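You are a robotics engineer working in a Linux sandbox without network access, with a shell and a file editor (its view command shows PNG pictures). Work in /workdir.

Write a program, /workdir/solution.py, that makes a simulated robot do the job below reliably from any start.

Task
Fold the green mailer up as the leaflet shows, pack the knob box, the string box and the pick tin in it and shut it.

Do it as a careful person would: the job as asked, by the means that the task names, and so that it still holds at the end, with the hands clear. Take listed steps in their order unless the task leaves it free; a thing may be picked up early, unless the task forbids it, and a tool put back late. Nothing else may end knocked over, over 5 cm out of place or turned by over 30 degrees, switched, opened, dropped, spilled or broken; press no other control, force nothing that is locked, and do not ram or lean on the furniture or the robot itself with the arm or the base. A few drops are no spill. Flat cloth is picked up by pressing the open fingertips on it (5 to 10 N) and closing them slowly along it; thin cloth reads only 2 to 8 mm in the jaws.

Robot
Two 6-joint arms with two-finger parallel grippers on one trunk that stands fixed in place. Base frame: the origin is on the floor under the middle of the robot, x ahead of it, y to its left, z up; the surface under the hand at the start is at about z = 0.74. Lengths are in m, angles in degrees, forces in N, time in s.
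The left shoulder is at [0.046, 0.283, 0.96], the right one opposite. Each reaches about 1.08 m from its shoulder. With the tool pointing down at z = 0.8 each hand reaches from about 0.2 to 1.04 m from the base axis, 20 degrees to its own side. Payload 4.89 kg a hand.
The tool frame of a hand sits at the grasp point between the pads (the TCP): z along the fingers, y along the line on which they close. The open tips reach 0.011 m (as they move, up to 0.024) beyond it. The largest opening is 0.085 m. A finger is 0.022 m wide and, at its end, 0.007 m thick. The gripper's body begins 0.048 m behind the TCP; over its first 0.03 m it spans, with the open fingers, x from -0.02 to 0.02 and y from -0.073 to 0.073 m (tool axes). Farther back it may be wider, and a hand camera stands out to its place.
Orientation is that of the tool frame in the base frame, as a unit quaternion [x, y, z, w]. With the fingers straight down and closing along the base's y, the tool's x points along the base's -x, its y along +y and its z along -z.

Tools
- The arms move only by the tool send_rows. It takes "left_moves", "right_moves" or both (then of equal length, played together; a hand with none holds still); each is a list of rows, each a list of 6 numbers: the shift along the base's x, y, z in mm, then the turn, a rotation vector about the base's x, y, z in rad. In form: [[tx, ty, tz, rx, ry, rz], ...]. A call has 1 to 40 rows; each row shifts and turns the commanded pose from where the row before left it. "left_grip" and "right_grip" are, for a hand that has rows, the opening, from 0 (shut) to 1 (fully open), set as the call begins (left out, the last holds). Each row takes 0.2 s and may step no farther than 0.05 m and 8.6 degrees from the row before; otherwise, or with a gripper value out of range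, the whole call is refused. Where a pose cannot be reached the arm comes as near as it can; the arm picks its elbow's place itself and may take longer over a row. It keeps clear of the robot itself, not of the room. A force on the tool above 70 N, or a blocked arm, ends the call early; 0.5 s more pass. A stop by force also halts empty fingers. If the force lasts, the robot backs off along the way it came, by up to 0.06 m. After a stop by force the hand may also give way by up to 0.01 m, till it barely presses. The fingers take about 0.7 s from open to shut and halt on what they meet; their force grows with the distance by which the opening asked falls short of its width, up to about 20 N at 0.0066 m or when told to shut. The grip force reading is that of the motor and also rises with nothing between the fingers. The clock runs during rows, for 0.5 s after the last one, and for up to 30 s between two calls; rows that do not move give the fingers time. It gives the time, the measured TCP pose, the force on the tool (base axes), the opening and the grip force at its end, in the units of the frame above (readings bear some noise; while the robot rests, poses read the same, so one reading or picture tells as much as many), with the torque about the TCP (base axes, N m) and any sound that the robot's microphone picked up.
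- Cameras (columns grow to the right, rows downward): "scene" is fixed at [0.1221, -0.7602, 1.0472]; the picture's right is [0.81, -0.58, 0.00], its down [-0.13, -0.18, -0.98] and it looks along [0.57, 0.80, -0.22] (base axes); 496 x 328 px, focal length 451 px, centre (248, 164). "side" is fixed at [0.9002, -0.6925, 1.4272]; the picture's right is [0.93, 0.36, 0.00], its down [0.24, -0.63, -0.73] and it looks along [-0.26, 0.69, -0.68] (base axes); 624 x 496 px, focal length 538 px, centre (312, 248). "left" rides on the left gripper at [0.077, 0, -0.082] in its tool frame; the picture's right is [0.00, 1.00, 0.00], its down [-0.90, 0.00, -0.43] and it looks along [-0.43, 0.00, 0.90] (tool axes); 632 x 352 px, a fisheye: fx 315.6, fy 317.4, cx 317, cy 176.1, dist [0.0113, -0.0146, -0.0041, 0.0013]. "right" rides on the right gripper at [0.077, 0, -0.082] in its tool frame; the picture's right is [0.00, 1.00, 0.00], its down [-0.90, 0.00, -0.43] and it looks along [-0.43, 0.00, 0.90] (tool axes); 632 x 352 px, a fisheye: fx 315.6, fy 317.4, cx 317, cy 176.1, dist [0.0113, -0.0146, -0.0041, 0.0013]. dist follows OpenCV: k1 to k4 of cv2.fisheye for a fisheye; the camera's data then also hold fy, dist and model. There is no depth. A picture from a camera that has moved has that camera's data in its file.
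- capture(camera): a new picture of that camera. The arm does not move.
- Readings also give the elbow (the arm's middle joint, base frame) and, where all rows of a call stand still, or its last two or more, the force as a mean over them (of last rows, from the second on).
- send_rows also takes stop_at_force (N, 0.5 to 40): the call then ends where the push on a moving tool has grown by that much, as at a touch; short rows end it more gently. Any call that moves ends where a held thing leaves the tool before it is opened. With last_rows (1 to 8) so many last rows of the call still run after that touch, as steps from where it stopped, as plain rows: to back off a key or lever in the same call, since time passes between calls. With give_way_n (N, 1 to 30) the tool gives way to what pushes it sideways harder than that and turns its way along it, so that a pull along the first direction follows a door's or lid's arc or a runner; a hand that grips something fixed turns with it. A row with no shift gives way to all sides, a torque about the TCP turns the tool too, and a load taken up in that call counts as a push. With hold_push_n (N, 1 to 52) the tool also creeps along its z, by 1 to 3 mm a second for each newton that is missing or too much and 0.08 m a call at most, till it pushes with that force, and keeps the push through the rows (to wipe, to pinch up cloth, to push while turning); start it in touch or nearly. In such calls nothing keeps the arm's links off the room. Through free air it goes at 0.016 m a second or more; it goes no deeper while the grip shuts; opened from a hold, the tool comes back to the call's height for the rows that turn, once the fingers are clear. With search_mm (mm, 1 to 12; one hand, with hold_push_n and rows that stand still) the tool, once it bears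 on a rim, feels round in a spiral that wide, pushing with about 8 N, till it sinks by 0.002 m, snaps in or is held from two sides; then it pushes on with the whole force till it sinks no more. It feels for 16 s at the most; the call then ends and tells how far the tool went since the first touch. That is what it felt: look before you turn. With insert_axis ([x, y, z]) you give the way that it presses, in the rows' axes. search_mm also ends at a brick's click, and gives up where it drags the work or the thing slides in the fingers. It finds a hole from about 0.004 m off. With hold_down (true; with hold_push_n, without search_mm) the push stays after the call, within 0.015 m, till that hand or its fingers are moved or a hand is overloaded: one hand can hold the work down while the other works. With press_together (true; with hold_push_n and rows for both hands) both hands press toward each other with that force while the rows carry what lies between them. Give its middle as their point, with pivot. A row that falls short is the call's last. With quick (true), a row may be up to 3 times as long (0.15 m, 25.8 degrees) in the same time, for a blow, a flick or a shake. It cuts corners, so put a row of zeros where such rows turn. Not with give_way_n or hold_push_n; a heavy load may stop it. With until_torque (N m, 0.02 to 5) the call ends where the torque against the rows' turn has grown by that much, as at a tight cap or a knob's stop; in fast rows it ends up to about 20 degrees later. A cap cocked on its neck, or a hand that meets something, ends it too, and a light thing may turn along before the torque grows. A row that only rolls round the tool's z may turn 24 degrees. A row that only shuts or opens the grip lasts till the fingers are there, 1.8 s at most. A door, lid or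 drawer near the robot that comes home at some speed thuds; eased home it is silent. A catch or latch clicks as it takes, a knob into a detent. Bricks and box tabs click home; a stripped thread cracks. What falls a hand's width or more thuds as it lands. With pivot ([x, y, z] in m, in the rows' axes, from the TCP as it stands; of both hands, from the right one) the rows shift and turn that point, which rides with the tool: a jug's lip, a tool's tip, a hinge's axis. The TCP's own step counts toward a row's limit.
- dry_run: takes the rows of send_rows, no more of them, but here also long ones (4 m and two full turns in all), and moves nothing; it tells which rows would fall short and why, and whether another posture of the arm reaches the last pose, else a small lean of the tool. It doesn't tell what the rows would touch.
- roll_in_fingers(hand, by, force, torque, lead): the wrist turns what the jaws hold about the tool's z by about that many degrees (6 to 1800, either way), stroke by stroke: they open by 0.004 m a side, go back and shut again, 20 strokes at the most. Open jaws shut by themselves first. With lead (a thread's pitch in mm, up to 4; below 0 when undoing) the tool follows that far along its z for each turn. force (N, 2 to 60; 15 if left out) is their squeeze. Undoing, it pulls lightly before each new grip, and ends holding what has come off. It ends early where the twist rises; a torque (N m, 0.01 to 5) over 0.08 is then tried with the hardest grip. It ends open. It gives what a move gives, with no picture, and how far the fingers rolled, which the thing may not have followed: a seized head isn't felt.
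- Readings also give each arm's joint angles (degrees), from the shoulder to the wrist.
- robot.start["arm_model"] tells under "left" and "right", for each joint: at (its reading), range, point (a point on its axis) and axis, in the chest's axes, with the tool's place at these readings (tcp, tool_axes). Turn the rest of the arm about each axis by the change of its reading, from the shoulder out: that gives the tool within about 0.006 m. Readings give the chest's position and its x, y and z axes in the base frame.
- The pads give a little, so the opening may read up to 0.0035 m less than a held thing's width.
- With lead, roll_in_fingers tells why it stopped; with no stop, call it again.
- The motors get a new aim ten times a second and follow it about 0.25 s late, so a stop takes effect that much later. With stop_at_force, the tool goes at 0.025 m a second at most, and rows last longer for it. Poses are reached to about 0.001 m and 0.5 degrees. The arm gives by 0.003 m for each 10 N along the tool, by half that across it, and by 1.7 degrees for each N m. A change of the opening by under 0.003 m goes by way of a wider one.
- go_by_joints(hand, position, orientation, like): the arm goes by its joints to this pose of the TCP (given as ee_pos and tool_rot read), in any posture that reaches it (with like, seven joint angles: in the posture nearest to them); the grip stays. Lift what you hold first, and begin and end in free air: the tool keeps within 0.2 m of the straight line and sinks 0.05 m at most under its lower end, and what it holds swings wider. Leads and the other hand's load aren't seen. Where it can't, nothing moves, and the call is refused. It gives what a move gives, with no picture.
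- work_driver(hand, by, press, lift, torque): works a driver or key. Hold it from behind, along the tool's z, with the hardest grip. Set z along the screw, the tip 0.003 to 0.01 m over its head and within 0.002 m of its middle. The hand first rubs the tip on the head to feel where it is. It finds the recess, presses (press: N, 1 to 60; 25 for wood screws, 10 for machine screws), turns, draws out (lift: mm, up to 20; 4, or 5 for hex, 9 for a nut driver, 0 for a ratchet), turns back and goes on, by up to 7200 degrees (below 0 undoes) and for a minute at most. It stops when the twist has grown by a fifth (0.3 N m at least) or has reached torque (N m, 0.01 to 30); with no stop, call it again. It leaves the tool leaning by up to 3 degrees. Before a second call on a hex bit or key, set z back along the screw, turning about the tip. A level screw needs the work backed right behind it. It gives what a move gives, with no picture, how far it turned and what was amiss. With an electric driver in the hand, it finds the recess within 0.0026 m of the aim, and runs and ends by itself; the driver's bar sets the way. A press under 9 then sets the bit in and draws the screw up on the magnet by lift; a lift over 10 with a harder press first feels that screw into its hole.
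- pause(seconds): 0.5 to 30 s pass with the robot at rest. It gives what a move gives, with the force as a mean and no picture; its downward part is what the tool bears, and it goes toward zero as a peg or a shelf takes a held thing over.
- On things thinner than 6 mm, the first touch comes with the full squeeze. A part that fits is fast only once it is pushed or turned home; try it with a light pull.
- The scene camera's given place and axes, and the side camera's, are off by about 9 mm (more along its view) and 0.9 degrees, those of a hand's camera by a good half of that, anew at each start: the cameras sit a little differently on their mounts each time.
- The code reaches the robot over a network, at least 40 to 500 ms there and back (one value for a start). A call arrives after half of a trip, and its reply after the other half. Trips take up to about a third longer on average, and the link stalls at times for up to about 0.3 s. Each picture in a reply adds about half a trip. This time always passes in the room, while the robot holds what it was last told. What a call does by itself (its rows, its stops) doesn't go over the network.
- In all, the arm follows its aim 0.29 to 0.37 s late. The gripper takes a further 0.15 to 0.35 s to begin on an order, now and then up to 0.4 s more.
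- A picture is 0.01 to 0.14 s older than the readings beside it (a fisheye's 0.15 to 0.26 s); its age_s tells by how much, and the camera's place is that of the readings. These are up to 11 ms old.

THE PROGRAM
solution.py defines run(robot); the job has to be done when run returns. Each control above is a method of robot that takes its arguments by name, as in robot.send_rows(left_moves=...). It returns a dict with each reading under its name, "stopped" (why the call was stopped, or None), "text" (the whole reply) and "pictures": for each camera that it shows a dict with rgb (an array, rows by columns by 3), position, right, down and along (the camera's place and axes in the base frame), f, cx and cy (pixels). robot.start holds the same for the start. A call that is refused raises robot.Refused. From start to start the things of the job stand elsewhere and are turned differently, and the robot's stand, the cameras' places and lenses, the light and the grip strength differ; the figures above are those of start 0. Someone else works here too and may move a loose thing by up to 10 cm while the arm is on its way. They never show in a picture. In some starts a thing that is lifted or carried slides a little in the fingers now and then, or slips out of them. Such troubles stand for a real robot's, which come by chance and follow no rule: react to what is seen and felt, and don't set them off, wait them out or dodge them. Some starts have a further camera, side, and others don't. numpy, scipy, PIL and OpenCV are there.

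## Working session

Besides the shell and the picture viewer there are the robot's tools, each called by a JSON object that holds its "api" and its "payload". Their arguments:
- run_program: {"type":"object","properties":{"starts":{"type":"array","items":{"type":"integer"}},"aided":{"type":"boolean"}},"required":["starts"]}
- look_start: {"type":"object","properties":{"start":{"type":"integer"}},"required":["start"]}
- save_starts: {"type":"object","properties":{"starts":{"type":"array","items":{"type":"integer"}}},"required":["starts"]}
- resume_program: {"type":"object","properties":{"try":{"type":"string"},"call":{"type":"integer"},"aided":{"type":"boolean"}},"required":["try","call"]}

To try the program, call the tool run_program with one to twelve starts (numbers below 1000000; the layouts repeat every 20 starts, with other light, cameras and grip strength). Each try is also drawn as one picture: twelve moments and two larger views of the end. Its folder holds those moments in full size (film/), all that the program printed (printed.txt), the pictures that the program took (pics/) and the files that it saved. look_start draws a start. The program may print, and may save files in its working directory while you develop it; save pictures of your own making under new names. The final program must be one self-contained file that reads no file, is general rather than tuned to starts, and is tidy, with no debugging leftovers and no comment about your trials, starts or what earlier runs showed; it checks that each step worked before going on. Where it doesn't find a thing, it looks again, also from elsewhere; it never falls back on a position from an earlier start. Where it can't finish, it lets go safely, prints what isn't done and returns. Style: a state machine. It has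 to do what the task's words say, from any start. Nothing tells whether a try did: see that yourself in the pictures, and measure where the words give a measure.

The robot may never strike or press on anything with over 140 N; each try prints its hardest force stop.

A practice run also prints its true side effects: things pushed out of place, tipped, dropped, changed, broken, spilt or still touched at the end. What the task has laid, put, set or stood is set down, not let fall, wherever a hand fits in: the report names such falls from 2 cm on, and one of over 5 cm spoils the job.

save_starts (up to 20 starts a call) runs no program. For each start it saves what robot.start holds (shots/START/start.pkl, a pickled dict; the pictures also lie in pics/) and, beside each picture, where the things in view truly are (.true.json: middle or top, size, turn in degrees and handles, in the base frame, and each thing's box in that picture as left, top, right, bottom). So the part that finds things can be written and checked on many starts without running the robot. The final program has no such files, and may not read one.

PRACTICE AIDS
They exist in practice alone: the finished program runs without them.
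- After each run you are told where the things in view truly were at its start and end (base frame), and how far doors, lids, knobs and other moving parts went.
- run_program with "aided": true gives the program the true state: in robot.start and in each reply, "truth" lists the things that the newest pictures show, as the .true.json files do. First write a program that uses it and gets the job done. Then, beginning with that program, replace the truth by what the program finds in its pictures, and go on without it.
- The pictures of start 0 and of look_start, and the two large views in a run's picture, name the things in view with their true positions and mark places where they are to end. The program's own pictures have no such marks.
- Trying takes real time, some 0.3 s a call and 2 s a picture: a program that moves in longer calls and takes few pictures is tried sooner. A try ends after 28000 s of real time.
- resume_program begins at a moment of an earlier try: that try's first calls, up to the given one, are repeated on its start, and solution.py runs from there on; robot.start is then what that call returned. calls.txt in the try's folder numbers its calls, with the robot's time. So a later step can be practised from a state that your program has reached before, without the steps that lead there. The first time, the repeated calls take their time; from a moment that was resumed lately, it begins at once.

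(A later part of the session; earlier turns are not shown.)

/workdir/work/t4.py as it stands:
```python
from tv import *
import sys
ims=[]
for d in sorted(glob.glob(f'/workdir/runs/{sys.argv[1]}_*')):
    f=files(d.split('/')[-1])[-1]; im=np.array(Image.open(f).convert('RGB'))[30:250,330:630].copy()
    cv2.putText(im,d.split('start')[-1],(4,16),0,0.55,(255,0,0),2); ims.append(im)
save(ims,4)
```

View /workdir/work/a.png

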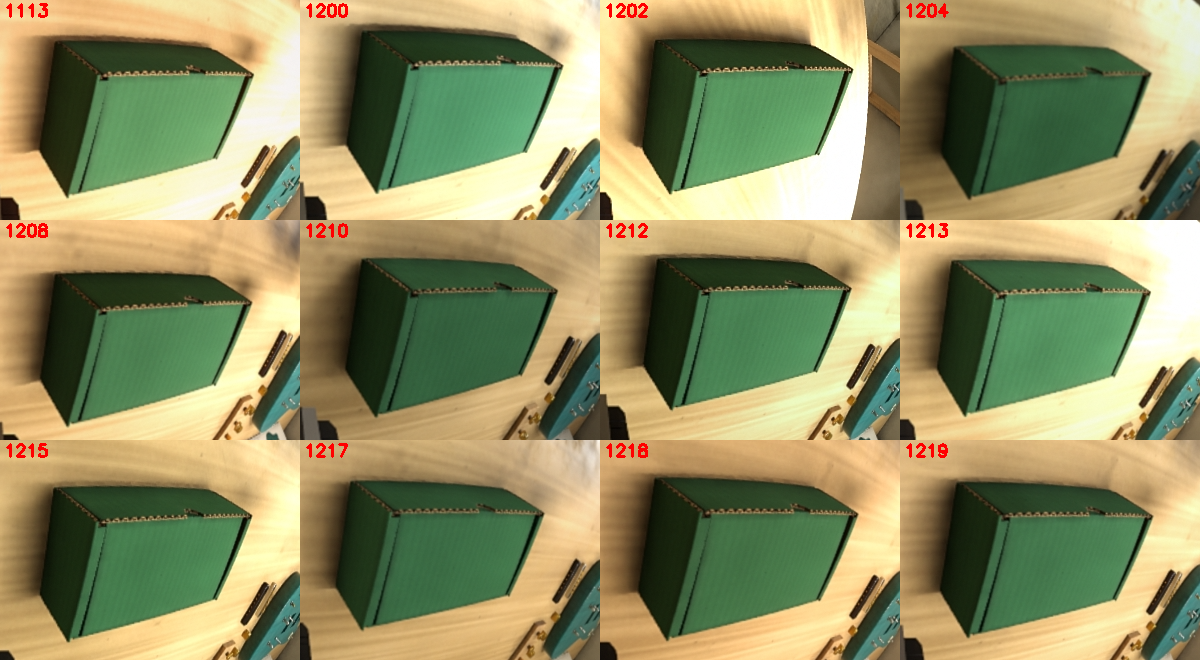

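View /workdir/runs/055_start1217/film.png

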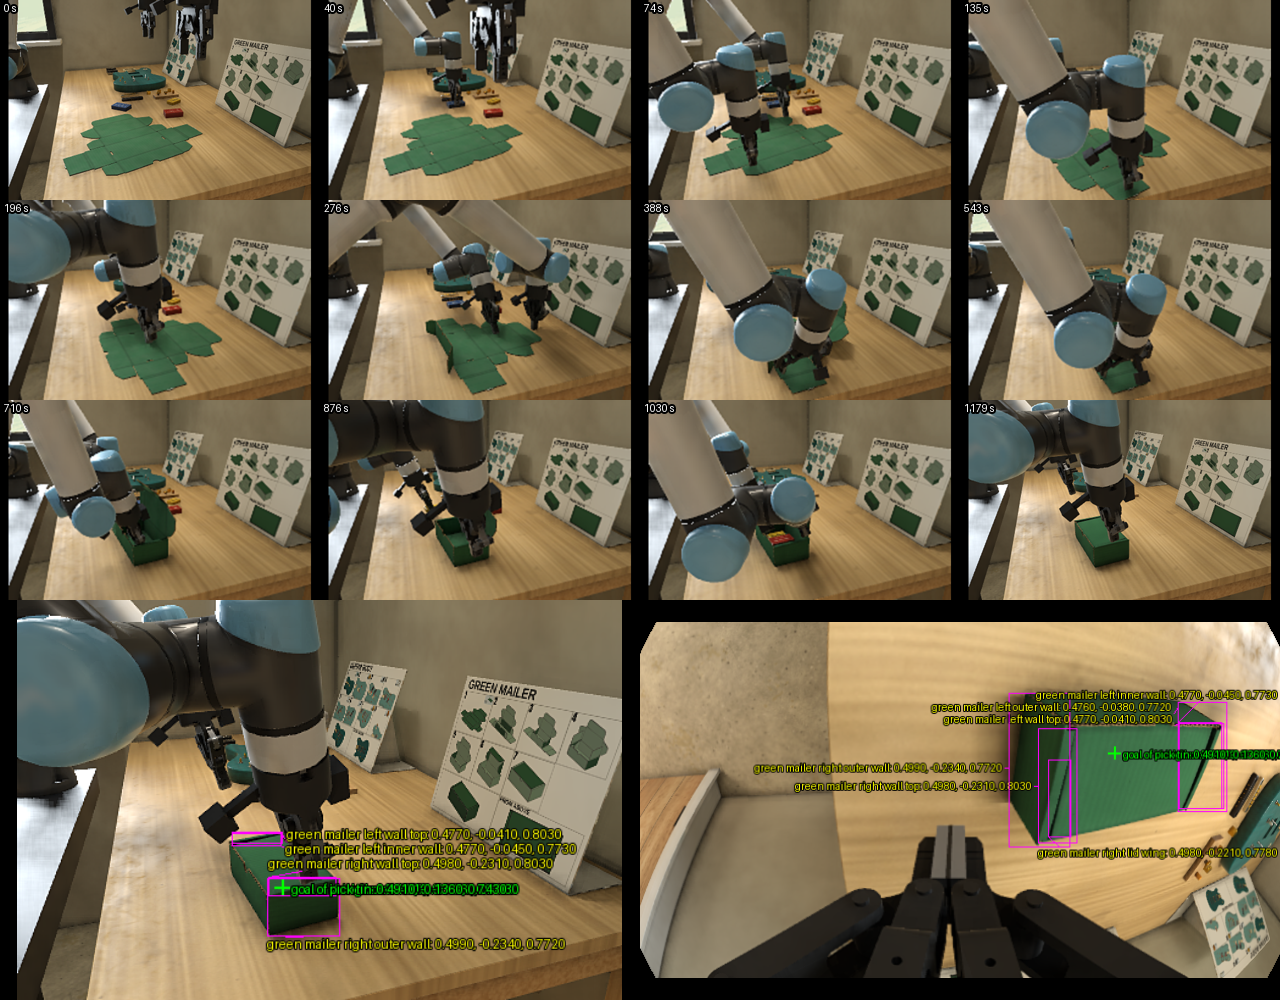

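{"api": "run_program", "payload": {"starts": [1301,1303,1305,1306,1307,1309,1311,1314,1316], "aided": false}}

```text
start 1301: the program ran to its end; ended at 1057 s after 480 calls; force stops 0; side effects: none; picture: runs/056_start1301/film.png
truly, at the start (base frame, m): green mailer middle [0.635, -0.074, 0.741], turned -100.0 degrees; knob box middle [0.542, 0.2, 0.751], turned -157.0 degrees; green mailer inside top [0.639, -0.075, 0.743], turned -100.0 degrees; string box middle [0.8, 0.252, 0.749], turned 34.0 degrees; pick tin middle [0.78, 0.137, 0.748], turned 134.0 degrees; thumbwheel middle [0.79, 0.36, 0.765], turned -90.0 degrees; tailpiece middle [0.66, 0.37, 0.746], turned -93.0 degrees; thumbwheel middle [0.83, 0.36, 0.765], turned -90.0 degrees; saddle bridge middle [0.66, 0.433, 0.747], turned -87.0 degrees; dome knob middle [0.76, 0.433, 0.749], turned -90.0 degrees; thumbwheel block middle [0.83, 0.36, 0.754], turned -90.0 degrees; switch tip middle [0.87, 0.36, 0.763], turned -90.0 degrees; dome knob middle [0.818, 0.433, 0.749], turned -90.0 degrees; green mailer right wall top middle [0.606, -0.234, 0.741], turned to -0.0 degrees (shut 90.0, open 0.0); green mailer right outer wall middle [0.612, -0.201, 0.741], turned to -0.0 degrees (shut 90.0, open 0.0); green mailer right back ear middle [0.694, -0.204, 0.741], turned to 0.0 degrees (shut 90.0, open 0.0)
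truly, at the end (base frame, m): green mailer middle [0.487, -0.068, 0.741], turned -86.0 degrees; knob box middle [0.493, -0.063, 0.754], turned -177.0 degrees; green mailer inside top [0.491, -0.068, 0.743], turned -86.0 degrees; string box middle [0.495, -0.12, 0.752], turned 2.0 degrees; pick tin middle [0.488, -0.021, 0.751], turned -177.0 degrees; green mailer right wall top middle [0.493, -0.163, 0.802], turned to 91.8 degrees (shut 90.0, open 0.0); green mailer left wall top middle [0.48, 0.027, 0.803], turned to 88.2 degrees (shut 90.0, open 0.0); green mailer right front ear middle [0.464, -0.165, 0.771], turned to 89.4 degrees (shut 90.0, open 0.0); green mailer right outer wall middle [0.493, -0.166, 0.772], turned to 89.6 degrees (shut 90.0, open 0.0); green mailer left front ear middle [0.451, 0.025, 0.771], turned to 89.6 degrees (shut 90.0, open 0.0); green mailer left outer wall middle [0.48, 0.03, 0.772], turned to 89.6 degrees (shut 90.0, open 0.0); green mailer right inner wall middle [0.493, -0.159, 0.773], turned to 87.5 degrees (shut 90.0, open 0.0); green mailer right lid wing middle [0.494, -0.153, 0.778], turned to 95.7 degrees (shut 90.0, open 0.0); green mailer left inner wall middle [0.48, 0.023, 0.773], turned to 91.1 degrees (shut 90.0, open 0.0); green mailer left lid wing middle [0.482, 0.018, 0.778], turned to 92.1 degrees (shut 90.0, open 0.0); green mailer right back ear middle [0.521, -0.161, 0.77], turned to 89.5 degrees (shut 90.0, open 0.0)
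truly, parts that move: green mailer right wall top turns from 90 (shut) to 0 (open) degrees: -0 at the start, -0.3 to 99 on the way, 91.8 at the end; green mailer right outer wall turns from 90 (shut) to 0 (open) degrees: -0 at the start, -0.2 to 90.4 on the way, 89.6 at the end; green mailer right back ear turns from 90 (shut) to 0 (open) degrees: 0 at the start, -66 to 169 on the way, 89.5 at the end; green mailer right inner wall turns from 90 (shut) to 0 (open) degrees: -0 at the start, -0 to 109.8 on the way, 87.5 at the end; green mailer right front ear turns from 90 (shut) to 0 (open) degrees: -0 at the start, -68.1 to 168 on the way, 89.4 at the end; green mailer left front ear turns from 90 (shut) to 0 (open) degrees: -0 at the start, -68.1 to 167.9 on the way, 89.6 at the end; green mailer left wall top turns from 90 (shut) to 0 (open) degrees: -0 at the start, -0.2 to 98.3 on the way, 88.2 at the end; green mailer left inner wall turns from 90 (shut) to 0 (open) degrees: -0 at the start, -0 to 110.2 on the way, 91.1 at the end
The mailer is folded, packed and shut.

start 1303: the program ran to its end; ended at 1098 s after 526 calls; force stops 0; side effects: none; picture: runs/056_start1303/film.png
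truly, at the start (base frame, m): green mailer middle [0.614, -0.218, 0.741], turned -22.0 degrees; knob box middle [0.462, 0.085, 0.751], turned -78.0 degrees; green mailer inside top [0.616, -0.214, 0.743], turned -22.0 degrees; string box middle [0.442, 0.206, 0.749], turned -22.0 degrees; pick tin middle [0.8, 0.121, 0.748], turned 50.0 degrees; tailpiece middle [0.56, 0.27, 0.746], turned -93.0 degrees; thumbwheel middle [0.69, 0.26, 0.765], turned -90.0 degrees; saddle bridge middle [0.56, 0.333, 0.747], turned -87.0 degrees; thumbwheel middle [0.73, 0.26, 0.765], turned -90.0 degrees; dome knob middle [0.66, 0.333, 0.749], turned -90.0 degrees; green mailer right front ear middle [0.693, -0.336, 0.741], turned to -0.0 degrees (shut 90.0, open 0.0); green mailer left lid wing middle [0.573, -0.026, 0.741], turned to 0.0 degrees (shut 90.0, open 0.0); green mailer front wall middle [0.584, -0.293, 0.741], turned to 0.0 degrees (shut 90.0, open 0.0); thumbwheel block middle [0.73, 0.26, 0.754], turned -90.0 degrees; switch tip middle [0.77, 0.26, 0.763], turned -90.0 degrees; green mailer right outer wall middle [0.734, -0.266, 0.741], turned to -0.0 degrees (shut 90.0, open 0.0)
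truly, at the end (base frame, m): green mailer middle [0.495, -0.165, 0.741], turned -83.0 degrees; knob box middle [0.503, -0.157, 0.754], turned 8.0 degrees; green mailer inside top [0.499, -0.164, 0.743], turned -83.0 degrees; string box middle [0.508, -0.21, 0.752], turned 5.0 degrees; pick tin middle [0.497, -0.115, 0.751], turned 8.0 degrees; green mailer right wall top middle [0.507, -0.259, 0.802], turned to 92.0 degrees (shut 90.0, open 0.0); green mailer left wall top middle [0.483, -0.07, 0.803], turned to 84.2 degrees (shut 90.0, open 0.0); green mailer right front ear middle [0.478, -0.263, 0.771], turned to 89.4 degrees (shut 90.0, open 0.0); green mailer right outer wall middle [0.507, -0.262, 0.772], turned to 89.6 degrees (shut 90.0, open 0.0); green mailer left front ear middle [0.454, -0.074, 0.771], turned to 89.4 degrees (shut 90.0, open 0.0); green mailer left outer wall middle [0.483, -0.067, 0.772], turned to 89.6 degrees (shut 90.0, open 0.0); green mailer right inner wall middle [0.506, -0.255, 0.773], turned to 87.3 degrees (shut 90.0, open 0.0); green mailer right lid wing middle [0.507, -0.249, 0.778], turned to 94.6 degrees (shut 90.0, open 0.0); green mailer left inner wall middle [0.484, -0.074, 0.774], turned to 95.1 degrees (shut 90.0, open 0.0); green mailer left lid wing middle [0.485, -0.078, 0.778], turned to 90.5 degrees (shut 90.0, open 0.0); green mailer right back ear middle [0.535, -0.255, 0.77], turned to 89.5 degrees (shut 90.0, open 0.0)
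truly, parts that move: green mailer right front ear turns from 90 (shut) to 0 (open) degrees: -0 at the start, -69.3 to 168.8 on the way, 89.4 at the end; green mailer left lid wing turns from 90 (shut) to 0 (open) degrees: 0 at the start, -0.1 to 168.6 on the way, 90.5 at the end; green mailer front wall turns from 90 (shut) to 0 (open) degrees: 0 at the start, 0 to 158.5 on the way, 89.2 at the end; green mailer right outer wall turns from 90 (shut) to 0 (open) degrees: -0 at the start, -0.2 to 90.5 on the way, 89.6 at the end; green mailer right wall top turns from 90 (shut) to 0 (open) degrees: -0 at the start, -0.3 to 98.9 on the way, 92 at the end; green mailer right inner wall turns from 90 (shut) to 0 (open) degrees: -0 at the start, -0 to 110.7 on the way, 87.3 at the end; green mailer left front ear turns from 90 (shut) to 0 (open) degrees: -0 at the start, -69.3 to 166.5 on the way, 89.4 at the end; green mailer left wall top turns from 90 (shut) to 0 (open) degrees: -0 at the start, -0.2 to 98.5 on the way, 84.2 at the end
The mailer is folded, packed and shut.

start 1305: the program ran to its end; ended at 1200 s after 519 calls; force stops 0; side effects: none; picture: runs/056_start1305/film.png
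truly, at the start (base frame, m): green mailer middle [0.509, -0.044, 0.741], turned -144.0 degrees; knob box middle [0.568, 0.183, 0.751], turned -51.0 degrees; green mailer inside top [0.512, -0.047, 0.743], turned -144.0 degrees; string box middle [0.419, 0.13, 0.749], turned -63.0 degrees; pick tin middle [0.777, 0.044, 0.748], turned 73.0 degrees; leaflet middle [0.917, -0.162, 0.888], turned -99.0 degrees; green mailer tuck flap middle [0.651, -0.236, 0.741], turned to -0.0 degrees (shut 90.0, open 0.0); green mailer left lid wing middle [0.694, -0.11, 0.741], turned to 0.0 degrees (shut 90.0, open 0.0); green mailer lid middle [0.606, -0.174, 0.741], turned to -0.0 degrees (shut 90.0, open 0.0); tailpiece middle [0.56, 0.27, 0.746], turned -93.0 degrees; green mailer left back ear middle [0.652, -0.039, 0.741], turned to 0.0 degrees (shut 90.0, open 0.0); thumbwheel middle [0.69, 0.26, 0.765], turned -90.0 degrees; green mailer back wall middle [0.558, -0.11, 0.741], turned to -0.0 degrees (shut 90.0, open 0.0); saddle bridge middle [0.56, 0.333, 0.747], turned -87.0 degrees; dome knob middle [0.66, 0.333, 0.749], turned -90.0 degrees; green mailer right lid wing middle [0.517, -0.239, 0.741], turned to 0.0 degrees (shut 90.0, open 0.0)
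truly, at the end (base frame, m): green mailer middle [0.484, -0.126, 0.741], turned -85.0 degrees; knob box middle [0.489, -0.12, 0.754], turned 5.0 degrees; green mailer inside top [0.488, -0.125, 0.743], turned -85.0 degrees; string box middle [0.495, -0.17, 0.752], turned 2.0 degrees; pick tin middle [0.487, -0.078, 0.751], turned 5.0 degrees; green mailer right wall top middle [0.491, -0.22, 0.802], turned to 93.1 degrees (shut 90.0, open 0.0); green mailer left wall top middle [0.476, -0.031, 0.803], turned to 86.6 degrees (shut 90.0, open 0.0); green mailer right front ear middle [0.462, -0.223, 0.771], turned to 89.4 degrees (shut 90.0, open 0.0); green mailer right outer wall middle [0.492, -0.224, 0.772], turned to 89.6 degrees (shut 90.0, open 0.0); green mailer right lid wing middle [0.491, -0.21, 0.779], turned to 95.4 degrees (shut 90.0, open 0.0); green mailer right inner wall middle [0.491, -0.217, 0.772], turned to 86.2 degrees (shut 90.0, open 0.0); green mailer left front ear middle [0.447, -0.033, 0.771], turned to 89.5 degrees (shut 90.0, open 0.0); green mailer left outer wall middle [0.476, -0.027, 0.772], turned to 89.6 degrees (shut 90.0, open 0.0); green mailer left lid wing middle [0.478, -0.039, 0.779], turned to 90.0 degrees (shut 90.0, open 0.0); green mailer left inner wall middle [0.477, -0.034, 0.773], turned to 92.7 degrees (shut 90.0, open 0.0); green mailer right back ear middle [0.519, -0.218, 0.77], turned to 89.5 degrees (shut 90.0, open 0.0)
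truly, parts that move: green mailer tuck flap turns from 90 (shut) to 0 (open) degrees: -0 at the start, -0 to 120.6 on the way, 89.1 at the end; green mailer left lid wing turns from 90 (shut) to 0 (open) degrees: 0 at the start, 0 to 167.7 on the way, 90 at the end; green mailer lid turns from 90 (shut) to 0 (open) degrees: -0 at the start, -14 to 90.6 on the way, 90.5 at the end; green mailer left back ear turns from 90 (shut) to 0 (open) degrees: 0 at the start, -65.9 to 168.6 on the way, 89.5 at the end; green mailer back wall turns from 90 (shut) to 0 (open) degrees: -0 at the start, -0 to 158.9 on the way, 91.2 at the end; green mailer right lid wing turns from 90 (shut) to 0 (open) degrees: 0 at the start, -0.1 to 172 on the way, 95.4 at the end; green mailer left front ear turns from 90 (shut) to 0 (open) degrees: -0 at the start, -70.6 to 166.9 on the way, 89.5 at the end; green mailer front wall turns from 90 (shut) to 0 (open) degrees: 0 at the start, 0 to 158.9 on the way, 89.1 at the end
The mailer is folded, packed and shut.

start 1306: the program ran to its end; ended at 1249 s after 527 calls; force stops 0; side effects: none; picture: runs/056_start1306/film.png
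truly, at the start (base frame, m): green mailer middle [0.66, -0.083, 0.741], turned 71.0 degrees; knob box middle [0.459, 0.192, 0.751], turned -141.0 degrees; green mailer inside top [0.656, -0.082, 0.743], turned 71.0 degrees; string box middle [0.489, 0.293, 0.749], turned -105.0 degrees; pick tin middle [0.725, 0.19, 0.748], turned -100.0 degrees; thumbwheel middle [0.69, 0.36, 0.765], turned -90.0 degrees; thumbwheel middle [0.73, 0.36, 0.765], turned -90.0 degrees; tailpiece middle [0.56, 0.37, 0.746], turned -93.0 degrees; dome knob middle [0.66, 0.433, 0.749], turned -90.0 degrees; saddle bridge middle [0.56, 0.433, 0.747], turned -87.0 degrees; thumbwheel block middle [0.73, 0.36, 0.754], turned -90.0 degrees; green mailer left back ear middle [0.546, -0.168, 0.741], turned to 0.0 degrees (shut 90.0, open 0.0); switch tip middle [0.77, 0.36, 0.763], turned -90.0 degrees; dome knob middle [0.718, 0.433, 0.749], turned -90.0 degrees; green mailer left lid wing middle [0.471, -0.134, 0.741], turned to 0.0 degrees (shut 90.0, open 0.0); green mailer left outer wall middle [0.618, -0.205, 0.741], turned to -0.0 degrees (shut 90.0, open 0.0)
truly, at the end (base frame, m): green mailer middle [0.48, -0.065, 0.741], turned -83.0 degrees; knob box middle [0.486, -0.062, 0.754], turned -171.0 degrees; green mailer inside top [0.483, -0.065, 0.743], turned -83.0 degrees; string box middle [0.489, -0.11, 0.752], turned -175.0 degrees; pick tin middle [0.479, -0.02, 0.751], turned 11.0 degrees; green mailer right wall top middle [0.491, -0.16, 0.803], turned to 86.1 degrees (shut 90.0, open 0.0); green mailer left wall top middle [0.468, 0.029, 0.803], turned to 87.5 degrees (shut 90.0, open 0.0); green mailer right front ear middle [0.462, -0.163, 0.771], turned to 89.4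 degrees (shut 90.0, open 0.0); green mailer right outer wall middle [0.491, -0.163, 0.772], turned to 89.6 degrees (shut 90.0, open 0.0); green mailer left front ear middle [0.439, 0.026, 0.771], turned to 89.4 degrees (shut 90.0, open 0.0); green mailer left outer wall middle [0.468, 0.033, 0.772], turned to 89.5 degrees (shut 90.0, open 0.0); green mailer right inner wall middle [0.49, -0.156, 0.773], turned to 93.2 degrees (shut 90.0, open 0.0); green mailer right lid wing middle [0.491, -0.151, 0.779], turned to 92.3 degrees (shut 90.0, open 0.0); green mailer left lid wing middle [0.47, 0.02, 0.779], turned to 92.1 degrees (shut 90.0, open 0.0); green mailer left inner wall middle [0.469, 0.025, 0.773], turned to 91.8 degrees (shut 90.0, open 0.0); green mailer right back ear middle [0.519, -0.156, 0.77], turned to 89.5 degrees (shut 90.0, open 0.0)
truly, parts that move: green mailer left back ear turns from 90 (shut) to 0 (open) degrees: 0 at the start, -56.4 to 166.2 on the way, 89.5 at the end; green mailer left lid wing turns from 90 (shut) to 0 (open) degrees: 0 at the start, -0.1 to 162.9 on the way, 92.1 at the end; green mailer left outer wall turns from 90 (shut) to 0 (open) degrees: -0 at the start, -0.2 to 90.4 on the way, 89.5 at the end; green mailer left wall top turns from 90 (shut) to 0 (open) degrees: -0 at the start, -0.3 to 99 on the way, 87.5 at the end; green mailer tuck flap turns from 90 (shut) to 0 (open) degrees: -0 at the start, -0 to 116.7 on the way, 89 at the end; green mailer right lid wing turns from 90 (shut) to 0 (open) degrees: 0 at the start, -0.1 to 162.5 on the way, 92.3 at the end; green mailer lid turns from 90 (shut) to 0 (open) degrees: -0 at the start, -9.5 to 90.7 on the way, 90.6 at the end; green mailer left inner wall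 turns from 90 (shut) to 0 (open) degrees: -0 at the start, -0 to 111.3 on the way, 91.8 at the end
The mailer is folded, packed and shut.

start 1307: the program ran to its end; ended at 1184 s after 528 calls; force stops 1, the hardest at 70 N; side effects: none; picture: runs/056_start1307/film.png
truly, at the start (base frame, m): green mailer middle [0.525, -0.118, 0.741], turned 179.0 degrees; knob box middle [0.771, 0.133, 0.751], turned 107.0 degrees; green mailer inside top [0.524, -0.122, 0.743], turned 179.0 degrees; string box middle [0.52, 0.144, 0.749], turned -153.0 degrees; pick tin middle [0.62, 0.142, 0.748], turned 7.0 degrees; leaflet middle [0.9, -0.209, 0.888], turned -92.0 degrees; green mailer left lid wing middle [0.63, -0.283, 0.741], turned to 0.0 degrees (shut 90.0, open 0.0); dome knob middle [0.71, 0.333, 0.749], turned -90.0 degrees; thumbwheel middle [0.74, 0.26, 0.765], turned -90.0 degrees; green mailer left back ear middle [0.64, -0.201, 0.741], turned to 0.0 degrees (shut 90.0, open 0.0); dome knob middle [0.768, 0.333, 0.749], turned -90.0 degrees; saddle bridge middle [0.61, 0.333, 0.747], turned -87.0 degrees; thumbwheel middle [0.78, 0.26, 0.765], turned -90.0 degrees; tailpiece middle [0.61, 0.27, 0.746], turned -93.0 degrees; thumbwheel block middle [0.78, 0.26, 0.754], turned -90.0 degrees; switch tip middle [0.82, 0.26, 0.763], turned -90.0 degrees
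truly, at the end (base frame, m): green mailer middle [0.476, -0.104, 0.741], turned -88.0 degrees; knob box middle [0.482, -0.097, 0.754], turned -178.0 degrees; green mailer inside top [0.48, -0.104, 0.743], turned -88.0 degrees; string box middle [0.483, -0.149, 0.752], turned -179.0 degrees; pick tin middle [0.481, -0.055, 0.751], turned 3.0 degrees; green mailer right wall top middle [0.479, -0.199, 0.803], turned to 86.7 degrees (shut 90.0, open 0.0); green mailer left wall top middle [0.472, -0.009, 0.803], turned to 86.6 degrees (shut 90.0, open 0.0); green mailer right front ear middle [0.45, -0.2, 0.771], turned to 89.4 degrees (shut 90.0, open 0.0); green mailer right outer wall middle [0.48, -0.203, 0.772], turned to 89.6 degrees (shut 90.0, open 0.0); green mailer left front ear middle [0.442, -0.01, 0.771], turned to 89.4 degrees (shut 90.0, open 0.0); green mailer left outer wall middle [0.472, -0.006, 0.772], turned to 89.6 degrees (shut 90.0, open 0.0); green mailer right inner wall middle [0.479, -0.196, 0.773], turned to 92.6 degrees (shut 90.0, open 0.0); green mailer right lid wing middle [0.48, -0.19, 0.778], turned to 93.7 degrees (shut 90.0, open 0.0); green mailer left inner wall middle [0.472, -0.013, 0.773], turned to 92.7 degrees (shut 90.0, open 0.0); green mailer left lid wing middle [0.473, -0.018, 0.778], turned to 92.1 degrees (shut 90.0, open 0.0); green mailer right back ear middle [0.508, -0.198, 0.77], turned to 89.5 degrees (shut 90.0, open 0.0)
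truly, parts that move: green mailer left lid wing turns from 90 (shut) to 0 (open) degrees: 0 at the start, 0 to 163.1 on the way, 92.1 at the end; green mailer left back ear turns from 90 (shut) to 0 (open) degrees: 0 at the start, -58 to 172 on the way, 89.9 at the end; green mailer right lid wing turns from 90 (shut) to 0 (open) degrees: 0 at the start, -0.1 to 166.1 on the way, 93.7 at the end; green mailer right back ear turns from 90 (shut) to 0 (open) degrees: 0 at the start, -58 to 165.8 on the way, 89.5 at the end; green mailer lid turns from 90 (shut) to 0 (open) degrees: -0 at the start, -10.1 to 91.4 on the way, 91.2 at the end; green mailer tuck flap turns from 90 (shut) to 0 (open) degrees: -0 at the start, -0 to 118 on the way, 88.3 at the end; green mailer back wall turns from 90 (shut) to 0 (open) degrees: -0 at the start, -0 to 157 on the way, 91.2 at the end; green mailer right front ear turns from 90 (shut) to 0 (open) degrees: -0 at the start, -67.5 to 169.8 on the way, 89.4 at the end
The mailer is folded, packed and shut.

start 1309: the program ran to its end; ended at 1259 s after 559 calls; force stops 0; side effects: none; picture: runs/056_start1309/film.png
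truly, at the start (base frame, m): green mailer middle [0.539, -0.17, 0.741], turned 50.0 degrees; knob box middle [0.555, 0.136, 0.751], turned -38.0 degrees; green mailer inside top [0.536, -0.168, 0.743], turned 50.0 degrees; string box middle [0.799, 0.172, 0.749], turned -91.0 degrees; pick tin middle [0.726, 0.119, 0.748], turned -3.0 degrees; thumbwheel middle [0.74, 0.31, 0.765], turned -90.0 degrees; thumbwheel middle [0.78, 0.31, 0.765], turned -90.0 degrees; green mailer front wall middle [0.601, -0.223, 0.741], turned to 0.0 degrees (shut 90.0, open 0.0); switch tip middle [0.82, 0.31, 0.763], turned -90.0 degrees; thumbwheel block middle [0.78, 0.31, 0.754], turned -90.0 degrees; tailpiece middle [0.61, 0.32, 0.746], turned -93.0 degrees; green mailer right front ear middle [0.676, -0.133, 0.741], turned to -0.0 degrees (shut 90.0, open 0.0); dome knob middle [0.71, 0.383, 0.749], turned -90.0 degrees; dome knob middle [0.768, 0.383, 0.749], turned -90.0 degrees; leaflet middle [0.912, -0.134, 0.888], turned -91.0 degrees; green mailer left front ear middle [0.524, -0.312, 0.741], turned to -0.0 degrees (shut 90.0, open 0.0)
truly, at the end (base frame, m): green mailer middle [0.482, -0.127, 0.741], turned -84.0 degrees; knob box middle [0.489, -0.121, 0.754], turned 9.0 degrees; green mailer inside top [0.486, -0.127, 0.743], turned -84.0 degrees; string box middle [0.492, -0.171, 0.752], turned 2.0 degrees; pick tin middle [0.483, -0.079, 0.751], turned 9.0 degrees; green mailer right wall top middle [0.493, -0.222, 0.803], turned to 87.2 degrees (shut 90.0, open 0.0); green mailer left wall top middle [0.472, -0.032, 0.803], turned to 88.5 degrees (shut 90.0, open 0.0); green mailer right front ear middle [0.463, -0.225, 0.771], turned to 89.4 degrees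 (shut 90.0, open 0.0); green mailer right outer wall middle [0.493, -0.225, 0.772], turned to 89.5 degrees (shut 90.0, open 0.0); green mailer left front ear middle [0.443, -0.036, 0.771], turned to 89.5 degrees (shut 90.0, open 0.0); green mailer left outer wall middle [0.472, -0.029, 0.772], turned to 89.5 degrees (shut 90.0, open 0.0); green mailer right inner wall middle [0.492, -0.218, 0.773], turned to 92.1 degrees (shut 90.0, open 0.0); green mailer right lid wing middle [0.493, -0.211, 0.778], turned to 95.8 degrees (shut 90.0, open 0.0); green mailer left inner wall middle [0.473, -0.036, 0.773], turned to 90.8 degrees (shut 90.0, open 0.0); green mailer left lid wing middle [0.474, -0.042, 0.778], turned to 94.2 degrees (shut 90.0, open 0.0); green mailer right back ear middle [0.521, -0.219, 0.77], turned to 89.5 degrees (shut 90.0, open 0.0)
truly, parts that move: green mailer front wall turns from 90 (shut) to 0 (open) degrees: 0 at the start, 0 to 157.5 on the way, 89.2 at the end; green mailer right front ear turns from 90 (shut) to 0 (open) degrees: -0 at the start, -66 to 172 on the way, 89.4 at the end; green mailer left front ear turns from 90 (shut) to 0 (open) degrees: -0 at the start, -66 to 168.5 on the way, 89.5 at the end; green mailer left wall top turns from 90 (shut) to 0 (open) degrees: -0 at the start, -0.3 to 98.8 on the way, 88.5 at the end; green mailer left outer wall turns from 90 (shut) to 0 (open) degrees: -0 at the start, -0.2 to 90.4 on the way, 89.5 at the end; green mailer left inner wall turns from 90 (shut) to 0 (open) degrees: -0 at the start, -0 to 99 on the way, 90.8 at the end; green mailer left back ear turns from 90 (shut) to 0 (open) degrees: 0 at the start, -57.6 to 165.7 on the way, 89.5 at the end; green mailer right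 lid wing turns from 90 (shut) to 0 (open) degrees: 0 at the start, -0.1 to 168.8 on the way, 95.8 at the end
Could not pack the pick tin: the pick tin left the fingers.
Could not pack the knob box: the knob box left the fingers.
The mailer is folded, packed and shut.

start 1311: the program ran to its end; ended at 1098 s after 493 calls; force stops 0; side effects: none; picture: runs/056_start1311/film.png
truly, at the start (base frame, m): green mailer middle [0.57, -0.145, 0.741], turned -150.0 degrees; knob box middle [0.459, 0.082, 0.751], turned -58.0 degrees; green mailer inside top [0.572, -0.149, 0.743], turned -150.0 degrees; string box middle [0.572, 0.17, 0.749], turned 167.0 degrees; pick tin middle [0.79, 0.1, 0.748], turned 7.0 degrees; green mailer lid middle [0.652, -0.286, 0.741], turned to -0.0 degrees (shut 90.0, open 0.0); green mailer back wall middle [0.611, -0.216, 0.741], turned to -0.0 degrees (shut 90.0, open 0.0); green mailer left lid wing middle [0.746, -0.23, 0.741], turned to 0.0 degrees (shut 90.0, open 0.0); green mailer left back ear middle [0.712, -0.156, 0.741], turned to 0.0 degrees (shut 90.0, open 0.0); green mailer tuck flap middle [0.69, -0.352, 0.741], turned to -0.0 degrees (shut 90.0, open 0.0); green mailer right lid wing middle [0.557, -0.341, 0.741], turned to 0.0 degrees (shut 90.0, open 0.0); green mailer left outer wall middle [0.681, -0.08, 0.741], turned to -0.0 degrees (shut 90.0, open 0.0); green mailer right back ear middle [0.509, -0.274, 0.741], turned to 0.0 degrees (shut 90.0, open 0.0); green mailer left wall top middle [0.71, -0.063, 0.741], turned to -0.0 degrees (shut 90.0, open 0.0); green mailer left inner wall middle [0.739, -0.046, 0.741], turned to -0.0 degrees (shut 90.0, open 0.0); tailpiece middle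 [0.61, 0.27, 0.746], turned -93.0 degrees
truly, at the end (base frame, m): green mailer middle [0.496, -0.165, 0.741], turned -87.0 degrees; knob box middle [0.503, -0.159, 0.754], turned 3.0 degrees; green mailer inside top [0.5, -0.164, 0.743], turned -87.0 degrees; string box middle [0.507, -0.208, 0.752], turned -180.0 degrees; pick tin middle [0.499, -0.116, 0.751], turned 3.0 degrees; green mailer right wall top middle [0.5, -0.26, 0.803], turned to 88.4 degrees (shut 90.0, open 0.0); green mailer left wall top middle [0.491, -0.07, 0.803], turned to 86.6 degrees (shut 90.0, open 0.0); green mailer right front ear middle [0.471, -0.261, 0.771], turned to 89.4 degrees (shut 90.0, open 0.0); green mailer right outer wall middle [0.501, -0.263, 0.772], turned to 89.5 degrees (shut 90.0, open 0.0); green mailer left front ear middle [0.462, -0.071, 0.771], turned to 89.4 degrees (shut 90.0, open 0.0); green mailer left outer wall middle [0.491, -0.066, 0.772], turned to 89.5 degrees (shut 90.0, open 0.0); green mailer right inner wall middle [0.5, -0.256, 0.773], turned to 91.0 degrees (shut 90.0, open 0.0); green mailer right lid wing middle [0.501, -0.251, 0.778], turned to 92.3 degrees (shut 90.0, open 0.0); green mailer left inner wall middle [0.492, -0.073, 0.773], turned to 92.7 degrees (shut 90.0, open 0.0); green mailer left lid wing middle [0.493, -0.078, 0.778], turned to 91.5 degrees (shut 90.0, open 0.0); green mailer right back ear middle [0.529, -0.258, 0.77], turned to 89.5 degrees (shut 90.0, open 0.0)
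truly, parts that move: green mailer lid turns from 90 (shut) to 0 (open) degrees: -0 at the start, -9.9 to 91.4 on the way, 91.3 at the end; green mailer back wall turns from 90 (shut) to 0 (open) degrees: -0 at the start, -0 to 156.9 on the way, 91.2 at the end; green mailer left lid wing turns from 90 (shut) to 0 (open) degrees: 0 at the start, 0 to 163.1 on the way, 91.5 at the end; green mailer left back ear turns from 90 (shut) to 0 (open) degrees: 0 at the start, -57.4 to 165.3 on the way, 89.5 at the end; green mailer tuck flap turns from 90 (shut) to 0 (open) degrees: -0 at the start, -0 to 114.9 on the way, 88.2 at the end; green mailer right lid wing turns from 90 (shut) to 0 (open) degrees: 0 at the start, -0.1 to 164.1 on the way, 92.3 at the end; green mailer left outer wall turns from 90 (shut) to 0 (open) degrees: -0 at the start, -0.2 to 90.4 on the way, 89.5 at the end; green mailer right back ear turns from 90 (shut) to 0 (open) degrees: 0 at the start, -57.4 to 167.5 on the way, 89.5 at the end
The mailer is folded, packed and shut.

start 1314: the program ran to its end; ended at 1105 s after 501 calls; force stops 2, the hardest at 70 N; side effects: none; picture: runs/056_start1314/film.png
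truly, at the start (base frame, m): green mailer middle [0.493, -0.163, 0.741], turned -82.0 degrees; knob box middle [0.46, 0.191, 0.751], turned -141.0 degrees; green mailer inside top [0.497, -0.163, 0.743], turned -82.0 degrees; string box middle [0.725, 0.044, 0.749], turned 26.0 degrees; pick tin middle [0.622, 0.09, 0.748], turned 115.0 degrees; saddle bridge middle [0.61, 0.283, 0.747], turned -87.0 degrees; tailpiece middle [0.61, 0.22, 0.746], turned -93.0 degrees; green mailer right outer wall middle [0.511, -0.291, 0.741], turned to -0.0 degrees (shut 90.0, open 0.0); green mailer right wall top middle [0.516, -0.325, 0.741], turned to -0.0 degrees (shut 90.0, open 0.0); green mailer right back ear middle [0.589, -0.268, 0.741], turned to 0.0 degrees (shut 90.0, open 0.0); green mailer right inner wall middle [0.52, -0.357, 0.741], turned to -0.0 degrees (shut 90.0, open 0.0); dome knob middle [0.71, 0.283, 0.749], turned -90.0 degrees; green mailer right front ear middle [0.43, -0.291, 0.741], turned to -0.0 degrees (shut 90.0, open 0.0); thumbwheel middle [0.74, 0.21, 0.765], turned -90.0 degrees; green mailer back wall middle [0.574, -0.152, 0.741], turned to -0.0 degrees (shut 90.0, open 0.0); green mailer right lid wing middle [0.669, -0.248, 0.741], turned to 0.0 degrees (shut 90.0, open 0.0)
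truly, at the end (base frame, m): green mailer middle [0.495, -0.225, 0.741], turned -85.0 degrees; knob box middle [0.5, -0.221, 0.754], turned -172.0 degrees; green mailer inside top [0.499, -0.224, 0.743], turned -85.0 degrees; string box middle [0.504, -0.271, 0.752], turned 1.0 degrees; pick tin middle [0.499, -0.178, 0.751], turned -172.0 degrees; green mailer right wall top middle [0.503, -0.32, 0.803], turned to 89.3 degrees (shut 90.0, open 0.0); green mailer left wall top middle [0.487, -0.13, 0.803], turned to 88.3 degrees (shut 90.0, open 0.0); green mailer right front ear middle [0.473, -0.322, 0.771], turned to 89.4 degrees (shut 90.0, open 0.0); green mailer right outer wall middle [0.503, -0.323, 0.772], turned to 89.5 degrees (shut 90.0, open 0.0); green mailer left front ear middle [0.458, -0.132, 0.771], turned to 89.9 degrees (shut 90.0, open 0.0); green mailer left outer wall middle [0.487, -0.126, 0.772], turned to 89.6 degrees (shut 90.0, open 0.0); green mailer right inner wall middle [0.502, -0.316, 0.773], turned to 90.0 degrees (shut 90.0, open 0.0); green mailer right lid wing middle [0.503, -0.309, 0.778], turned to 95.7 degrees (shut 90.0, open 0.0); green mailer left lid wing middle [0.489, -0.138, 0.778], turned to 90.2 degrees (shut 90.0, open 0.0); green mailer left inner wall middle [0.487, -0.134, 0.773], turned to 91.1 degrees (shut 90.0, open 0.0); green mailer right back ear middle [0.531, -0.317, 0.77], turned to 89.5 degrees (shut 90.0, open 0.0)
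truly, parts that move: green mailer right outer wall turns from 90 (shut) to 0 (open) degrees: -0 at the start, -0.2 to 90.4 on the way, 89.5 at the end; green mailer right wall top turns from 90 (shut) to 0 (open) degrees: -0 at the start, -0.3 to 98.5 on the way, 89.3 at the end; green mailer right back ear turns from 90 (shut) to 0 (open) degrees: 0 at the start, -56.7 to 167.8 on the way, 89.5 at the end; green mailer right inner wall turns from 90 (shut) to 0 (open) degrees: -0 at the start, -0 to 110.7 on the way, 90 at the end; green mailer right front ear turns from 90 (shut) to 0 (open) degrees: -0 at the start, -70.1 to 168.7 on the way, 89.4 at the end; green mailer back wall turns from 90 (shut) to 0 (open) degrees: -0 at the start, -0.1 to 156.7 on the way, 91.2 at the end; green mailer right lid wing turns from 90 (shut) to 0 (open) degrees: 0 at the start, 0 to 170.1 on the way, 95.7 at the end; green mailer left inner wall turns from 90 (shut) to 0 (open) degrees: -0 at the start, -0 to 109.6 on the way, 91.1 at the end
Could not fold up the front wall: a move was stopped (stopped in row 4 (right hand): the force on the tool passed its limit at 70 N (the readings are from after the stop); the commanded pose is now the measured one).
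The mailer is folded, packed and shut.

start 1316: the program ran to its end; ended at 1142 s after 502 calls; force stops 1, the hardest at 70 N; side effects: none; picture: runs/056_start1316/film.png
truly, at the start (base frame, m): green mailer middle [0.48, -0.156, 0.741], turned -81.0 degrees; knob box middle [0.541, 0.128, 0.751], turned 80.0 degrees; green mailer inside top [0.484, -0.156, 0.743], turned -81.0 degrees; string box middle [0.64, 0.177, 0.749], turned 0.0 degrees; pick tin middle [0.421, 0.128, 0.748], turned 144.0 degrees; thumbwheel middle [0.69, 0.26, 0.765], turned -90.0 degrees; thumbwheel middle [0.73, 0.26, 0.765], turned -90.0 degrees; dome knob middle [0.66, 0.333, 0.749], turned -90.0 degrees; switch tip middle [0.77, 0.26, 0.763], turned -90.0 degrees; dome knob middle [0.718, 0.333, 0.749], turned -90.0 degrees; green mailer right lid wing middle [0.658, -0.239, 0.741], turned to 0.0 degrees (shut 90.0, open 0.0); thumbwheel block middle [0.73, 0.26, 0.754], turned -90.0 degrees; green mailer right back ear middle [0.578, -0.26, 0.741], turned to 0.0 degrees (shut 90.0, open 0.0); tailpiece middle [0.56, 0.27, 0.746], turned -93.0 degrees; dome knob middle [0.776, 0.333, 0.749], turned -90.0 degrees; saddle bridge middle [0.56, 0.333, 0.747], turned -87.0 degrees
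truly, at the end (base frame, m): green mailer middle [0.496, -0.163, 0.741], turned -79.0 degrees; knob box middle [0.501, -0.159, 0.754], turned -168.0 degrees; green mailer inside top [0.5, -0.162, 0.743], turned -79.0 degrees; string box middle [0.512, -0.209, 0.752], turned 8.0 degrees; pick tin middle [0.497, -0.116, 0.751], turned -168.0 degrees; green mailer right wall top middle [0.514, -0.256, 0.802], turned to 93.3 degrees (shut 90.0, open 0.0); green mailer left wall top middle [0.479, -0.069, 0.803], turned to 86.6 degrees (shut 90.0, open 0.0); green mailer right front ear middle [0.485, -0.261, 0.771], turned to 89.4 degrees (shut 90.0, open 0.0); green mailer right outer wall middle [0.514, -0.259, 0.772], turned to 89.6 degrees (shut 90.0, open 0.0); green mailer left front ear middle [0.45, -0.075, 0.771], turned to 89.9 degrees (shut 90.0, open 0.0); green mailer left outer wall middle [0.478, -0.066, 0.772], turned to 89.6 degrees (shut 90.0, open 0.0); green mailer right lid wing middle [0.513, -0.247, 0.778], turned to 91.1 degrees (shut 90.0, open 0.0); green mailer right inner wall middle [0.513, -0.252, 0.772], turned to 86.0 degrees (shut 90.0, open 0.0); green mailer left inner wall middle [0.48, -0.073, 0.773], turned to 92.7 degrees (shut 90.0, open 0.0); green mailer left lid wing middle [0.482, -0.078, 0.778], turned to 93.6 degrees (shut 90.0, open 0.0); green mailer right back ear middle [0.542, -0.251, 0.77], turned to 89.5 degrees (shut 90.0, open 0.0)
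truly, parts that move: green mailer right lid wing turns from 90 (shut) to 0 (open) degrees: 0 at the start, 0 to 161.4 on the way, 91.1 at the end; green mailer right back ear turns from 90 (shut) to 0 (open) degrees: 0 at the start, -56.8 to 167.6 on the way, 89.5 at the end; green mailer right front ear turns from 90 (shut) to 0 (open) degrees: -0 at the start, -68.4 to 166.8 on the way, 89.4 at the end; green mailer right outer wall turns from 90 (shut) to 0 (open) degrees: -0 at the start, -0.2 to 90 on the way, 89.6 at the end; green mailer right wall top turns from 90 (shut) to 0 (open) degrees: -0 at the start, -0.3 to 98 on the way, 93.3 at the end; green mailer left inner wall turns from 90 (shut) to 0 (open) degrees: -0 at the start, -0 to 110.7 on the way, 92.7 at the end; green mailer right inner wall turns from 90 (shut) to 0 (open) degrees: -0 at the start, -0 to 110.4 on the way, 86 at the end; green mailer front wall turns from 90 (shut) to 0 (open) degrees: 0 at the start, 0 to 158.2 on the way, 89.2 at the end
Could not fold up the front wall: a move was stopped (stopped in row 15 (right hand): the force on the tool passed its limit at 70 N (the readings are from after the stop); the commanded pose is now the measured one).
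The mailer is folded, packed and shut.
```

```bash
cd /workdir/work; python t4.py 056; cmp /workdir/solution.py bak/final_055.py && echo same; python -m py_compile /workdir/solution.py && echo compiles; wc -l /workdir/solution.py; grep -nE "open\(|pickle|np\.load|imread|imwrite|truth" /workdir/solution.py | head
```

```text
same
compiles
1741 /workdir/solution.py
```

View /workdir/work/a.png

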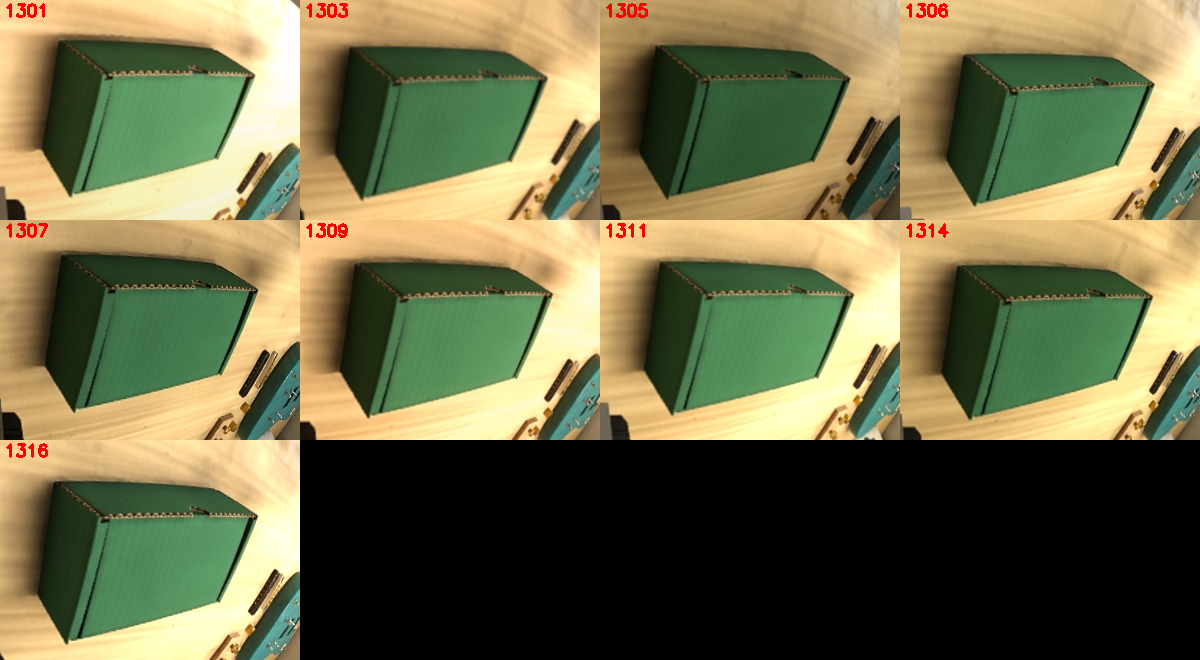

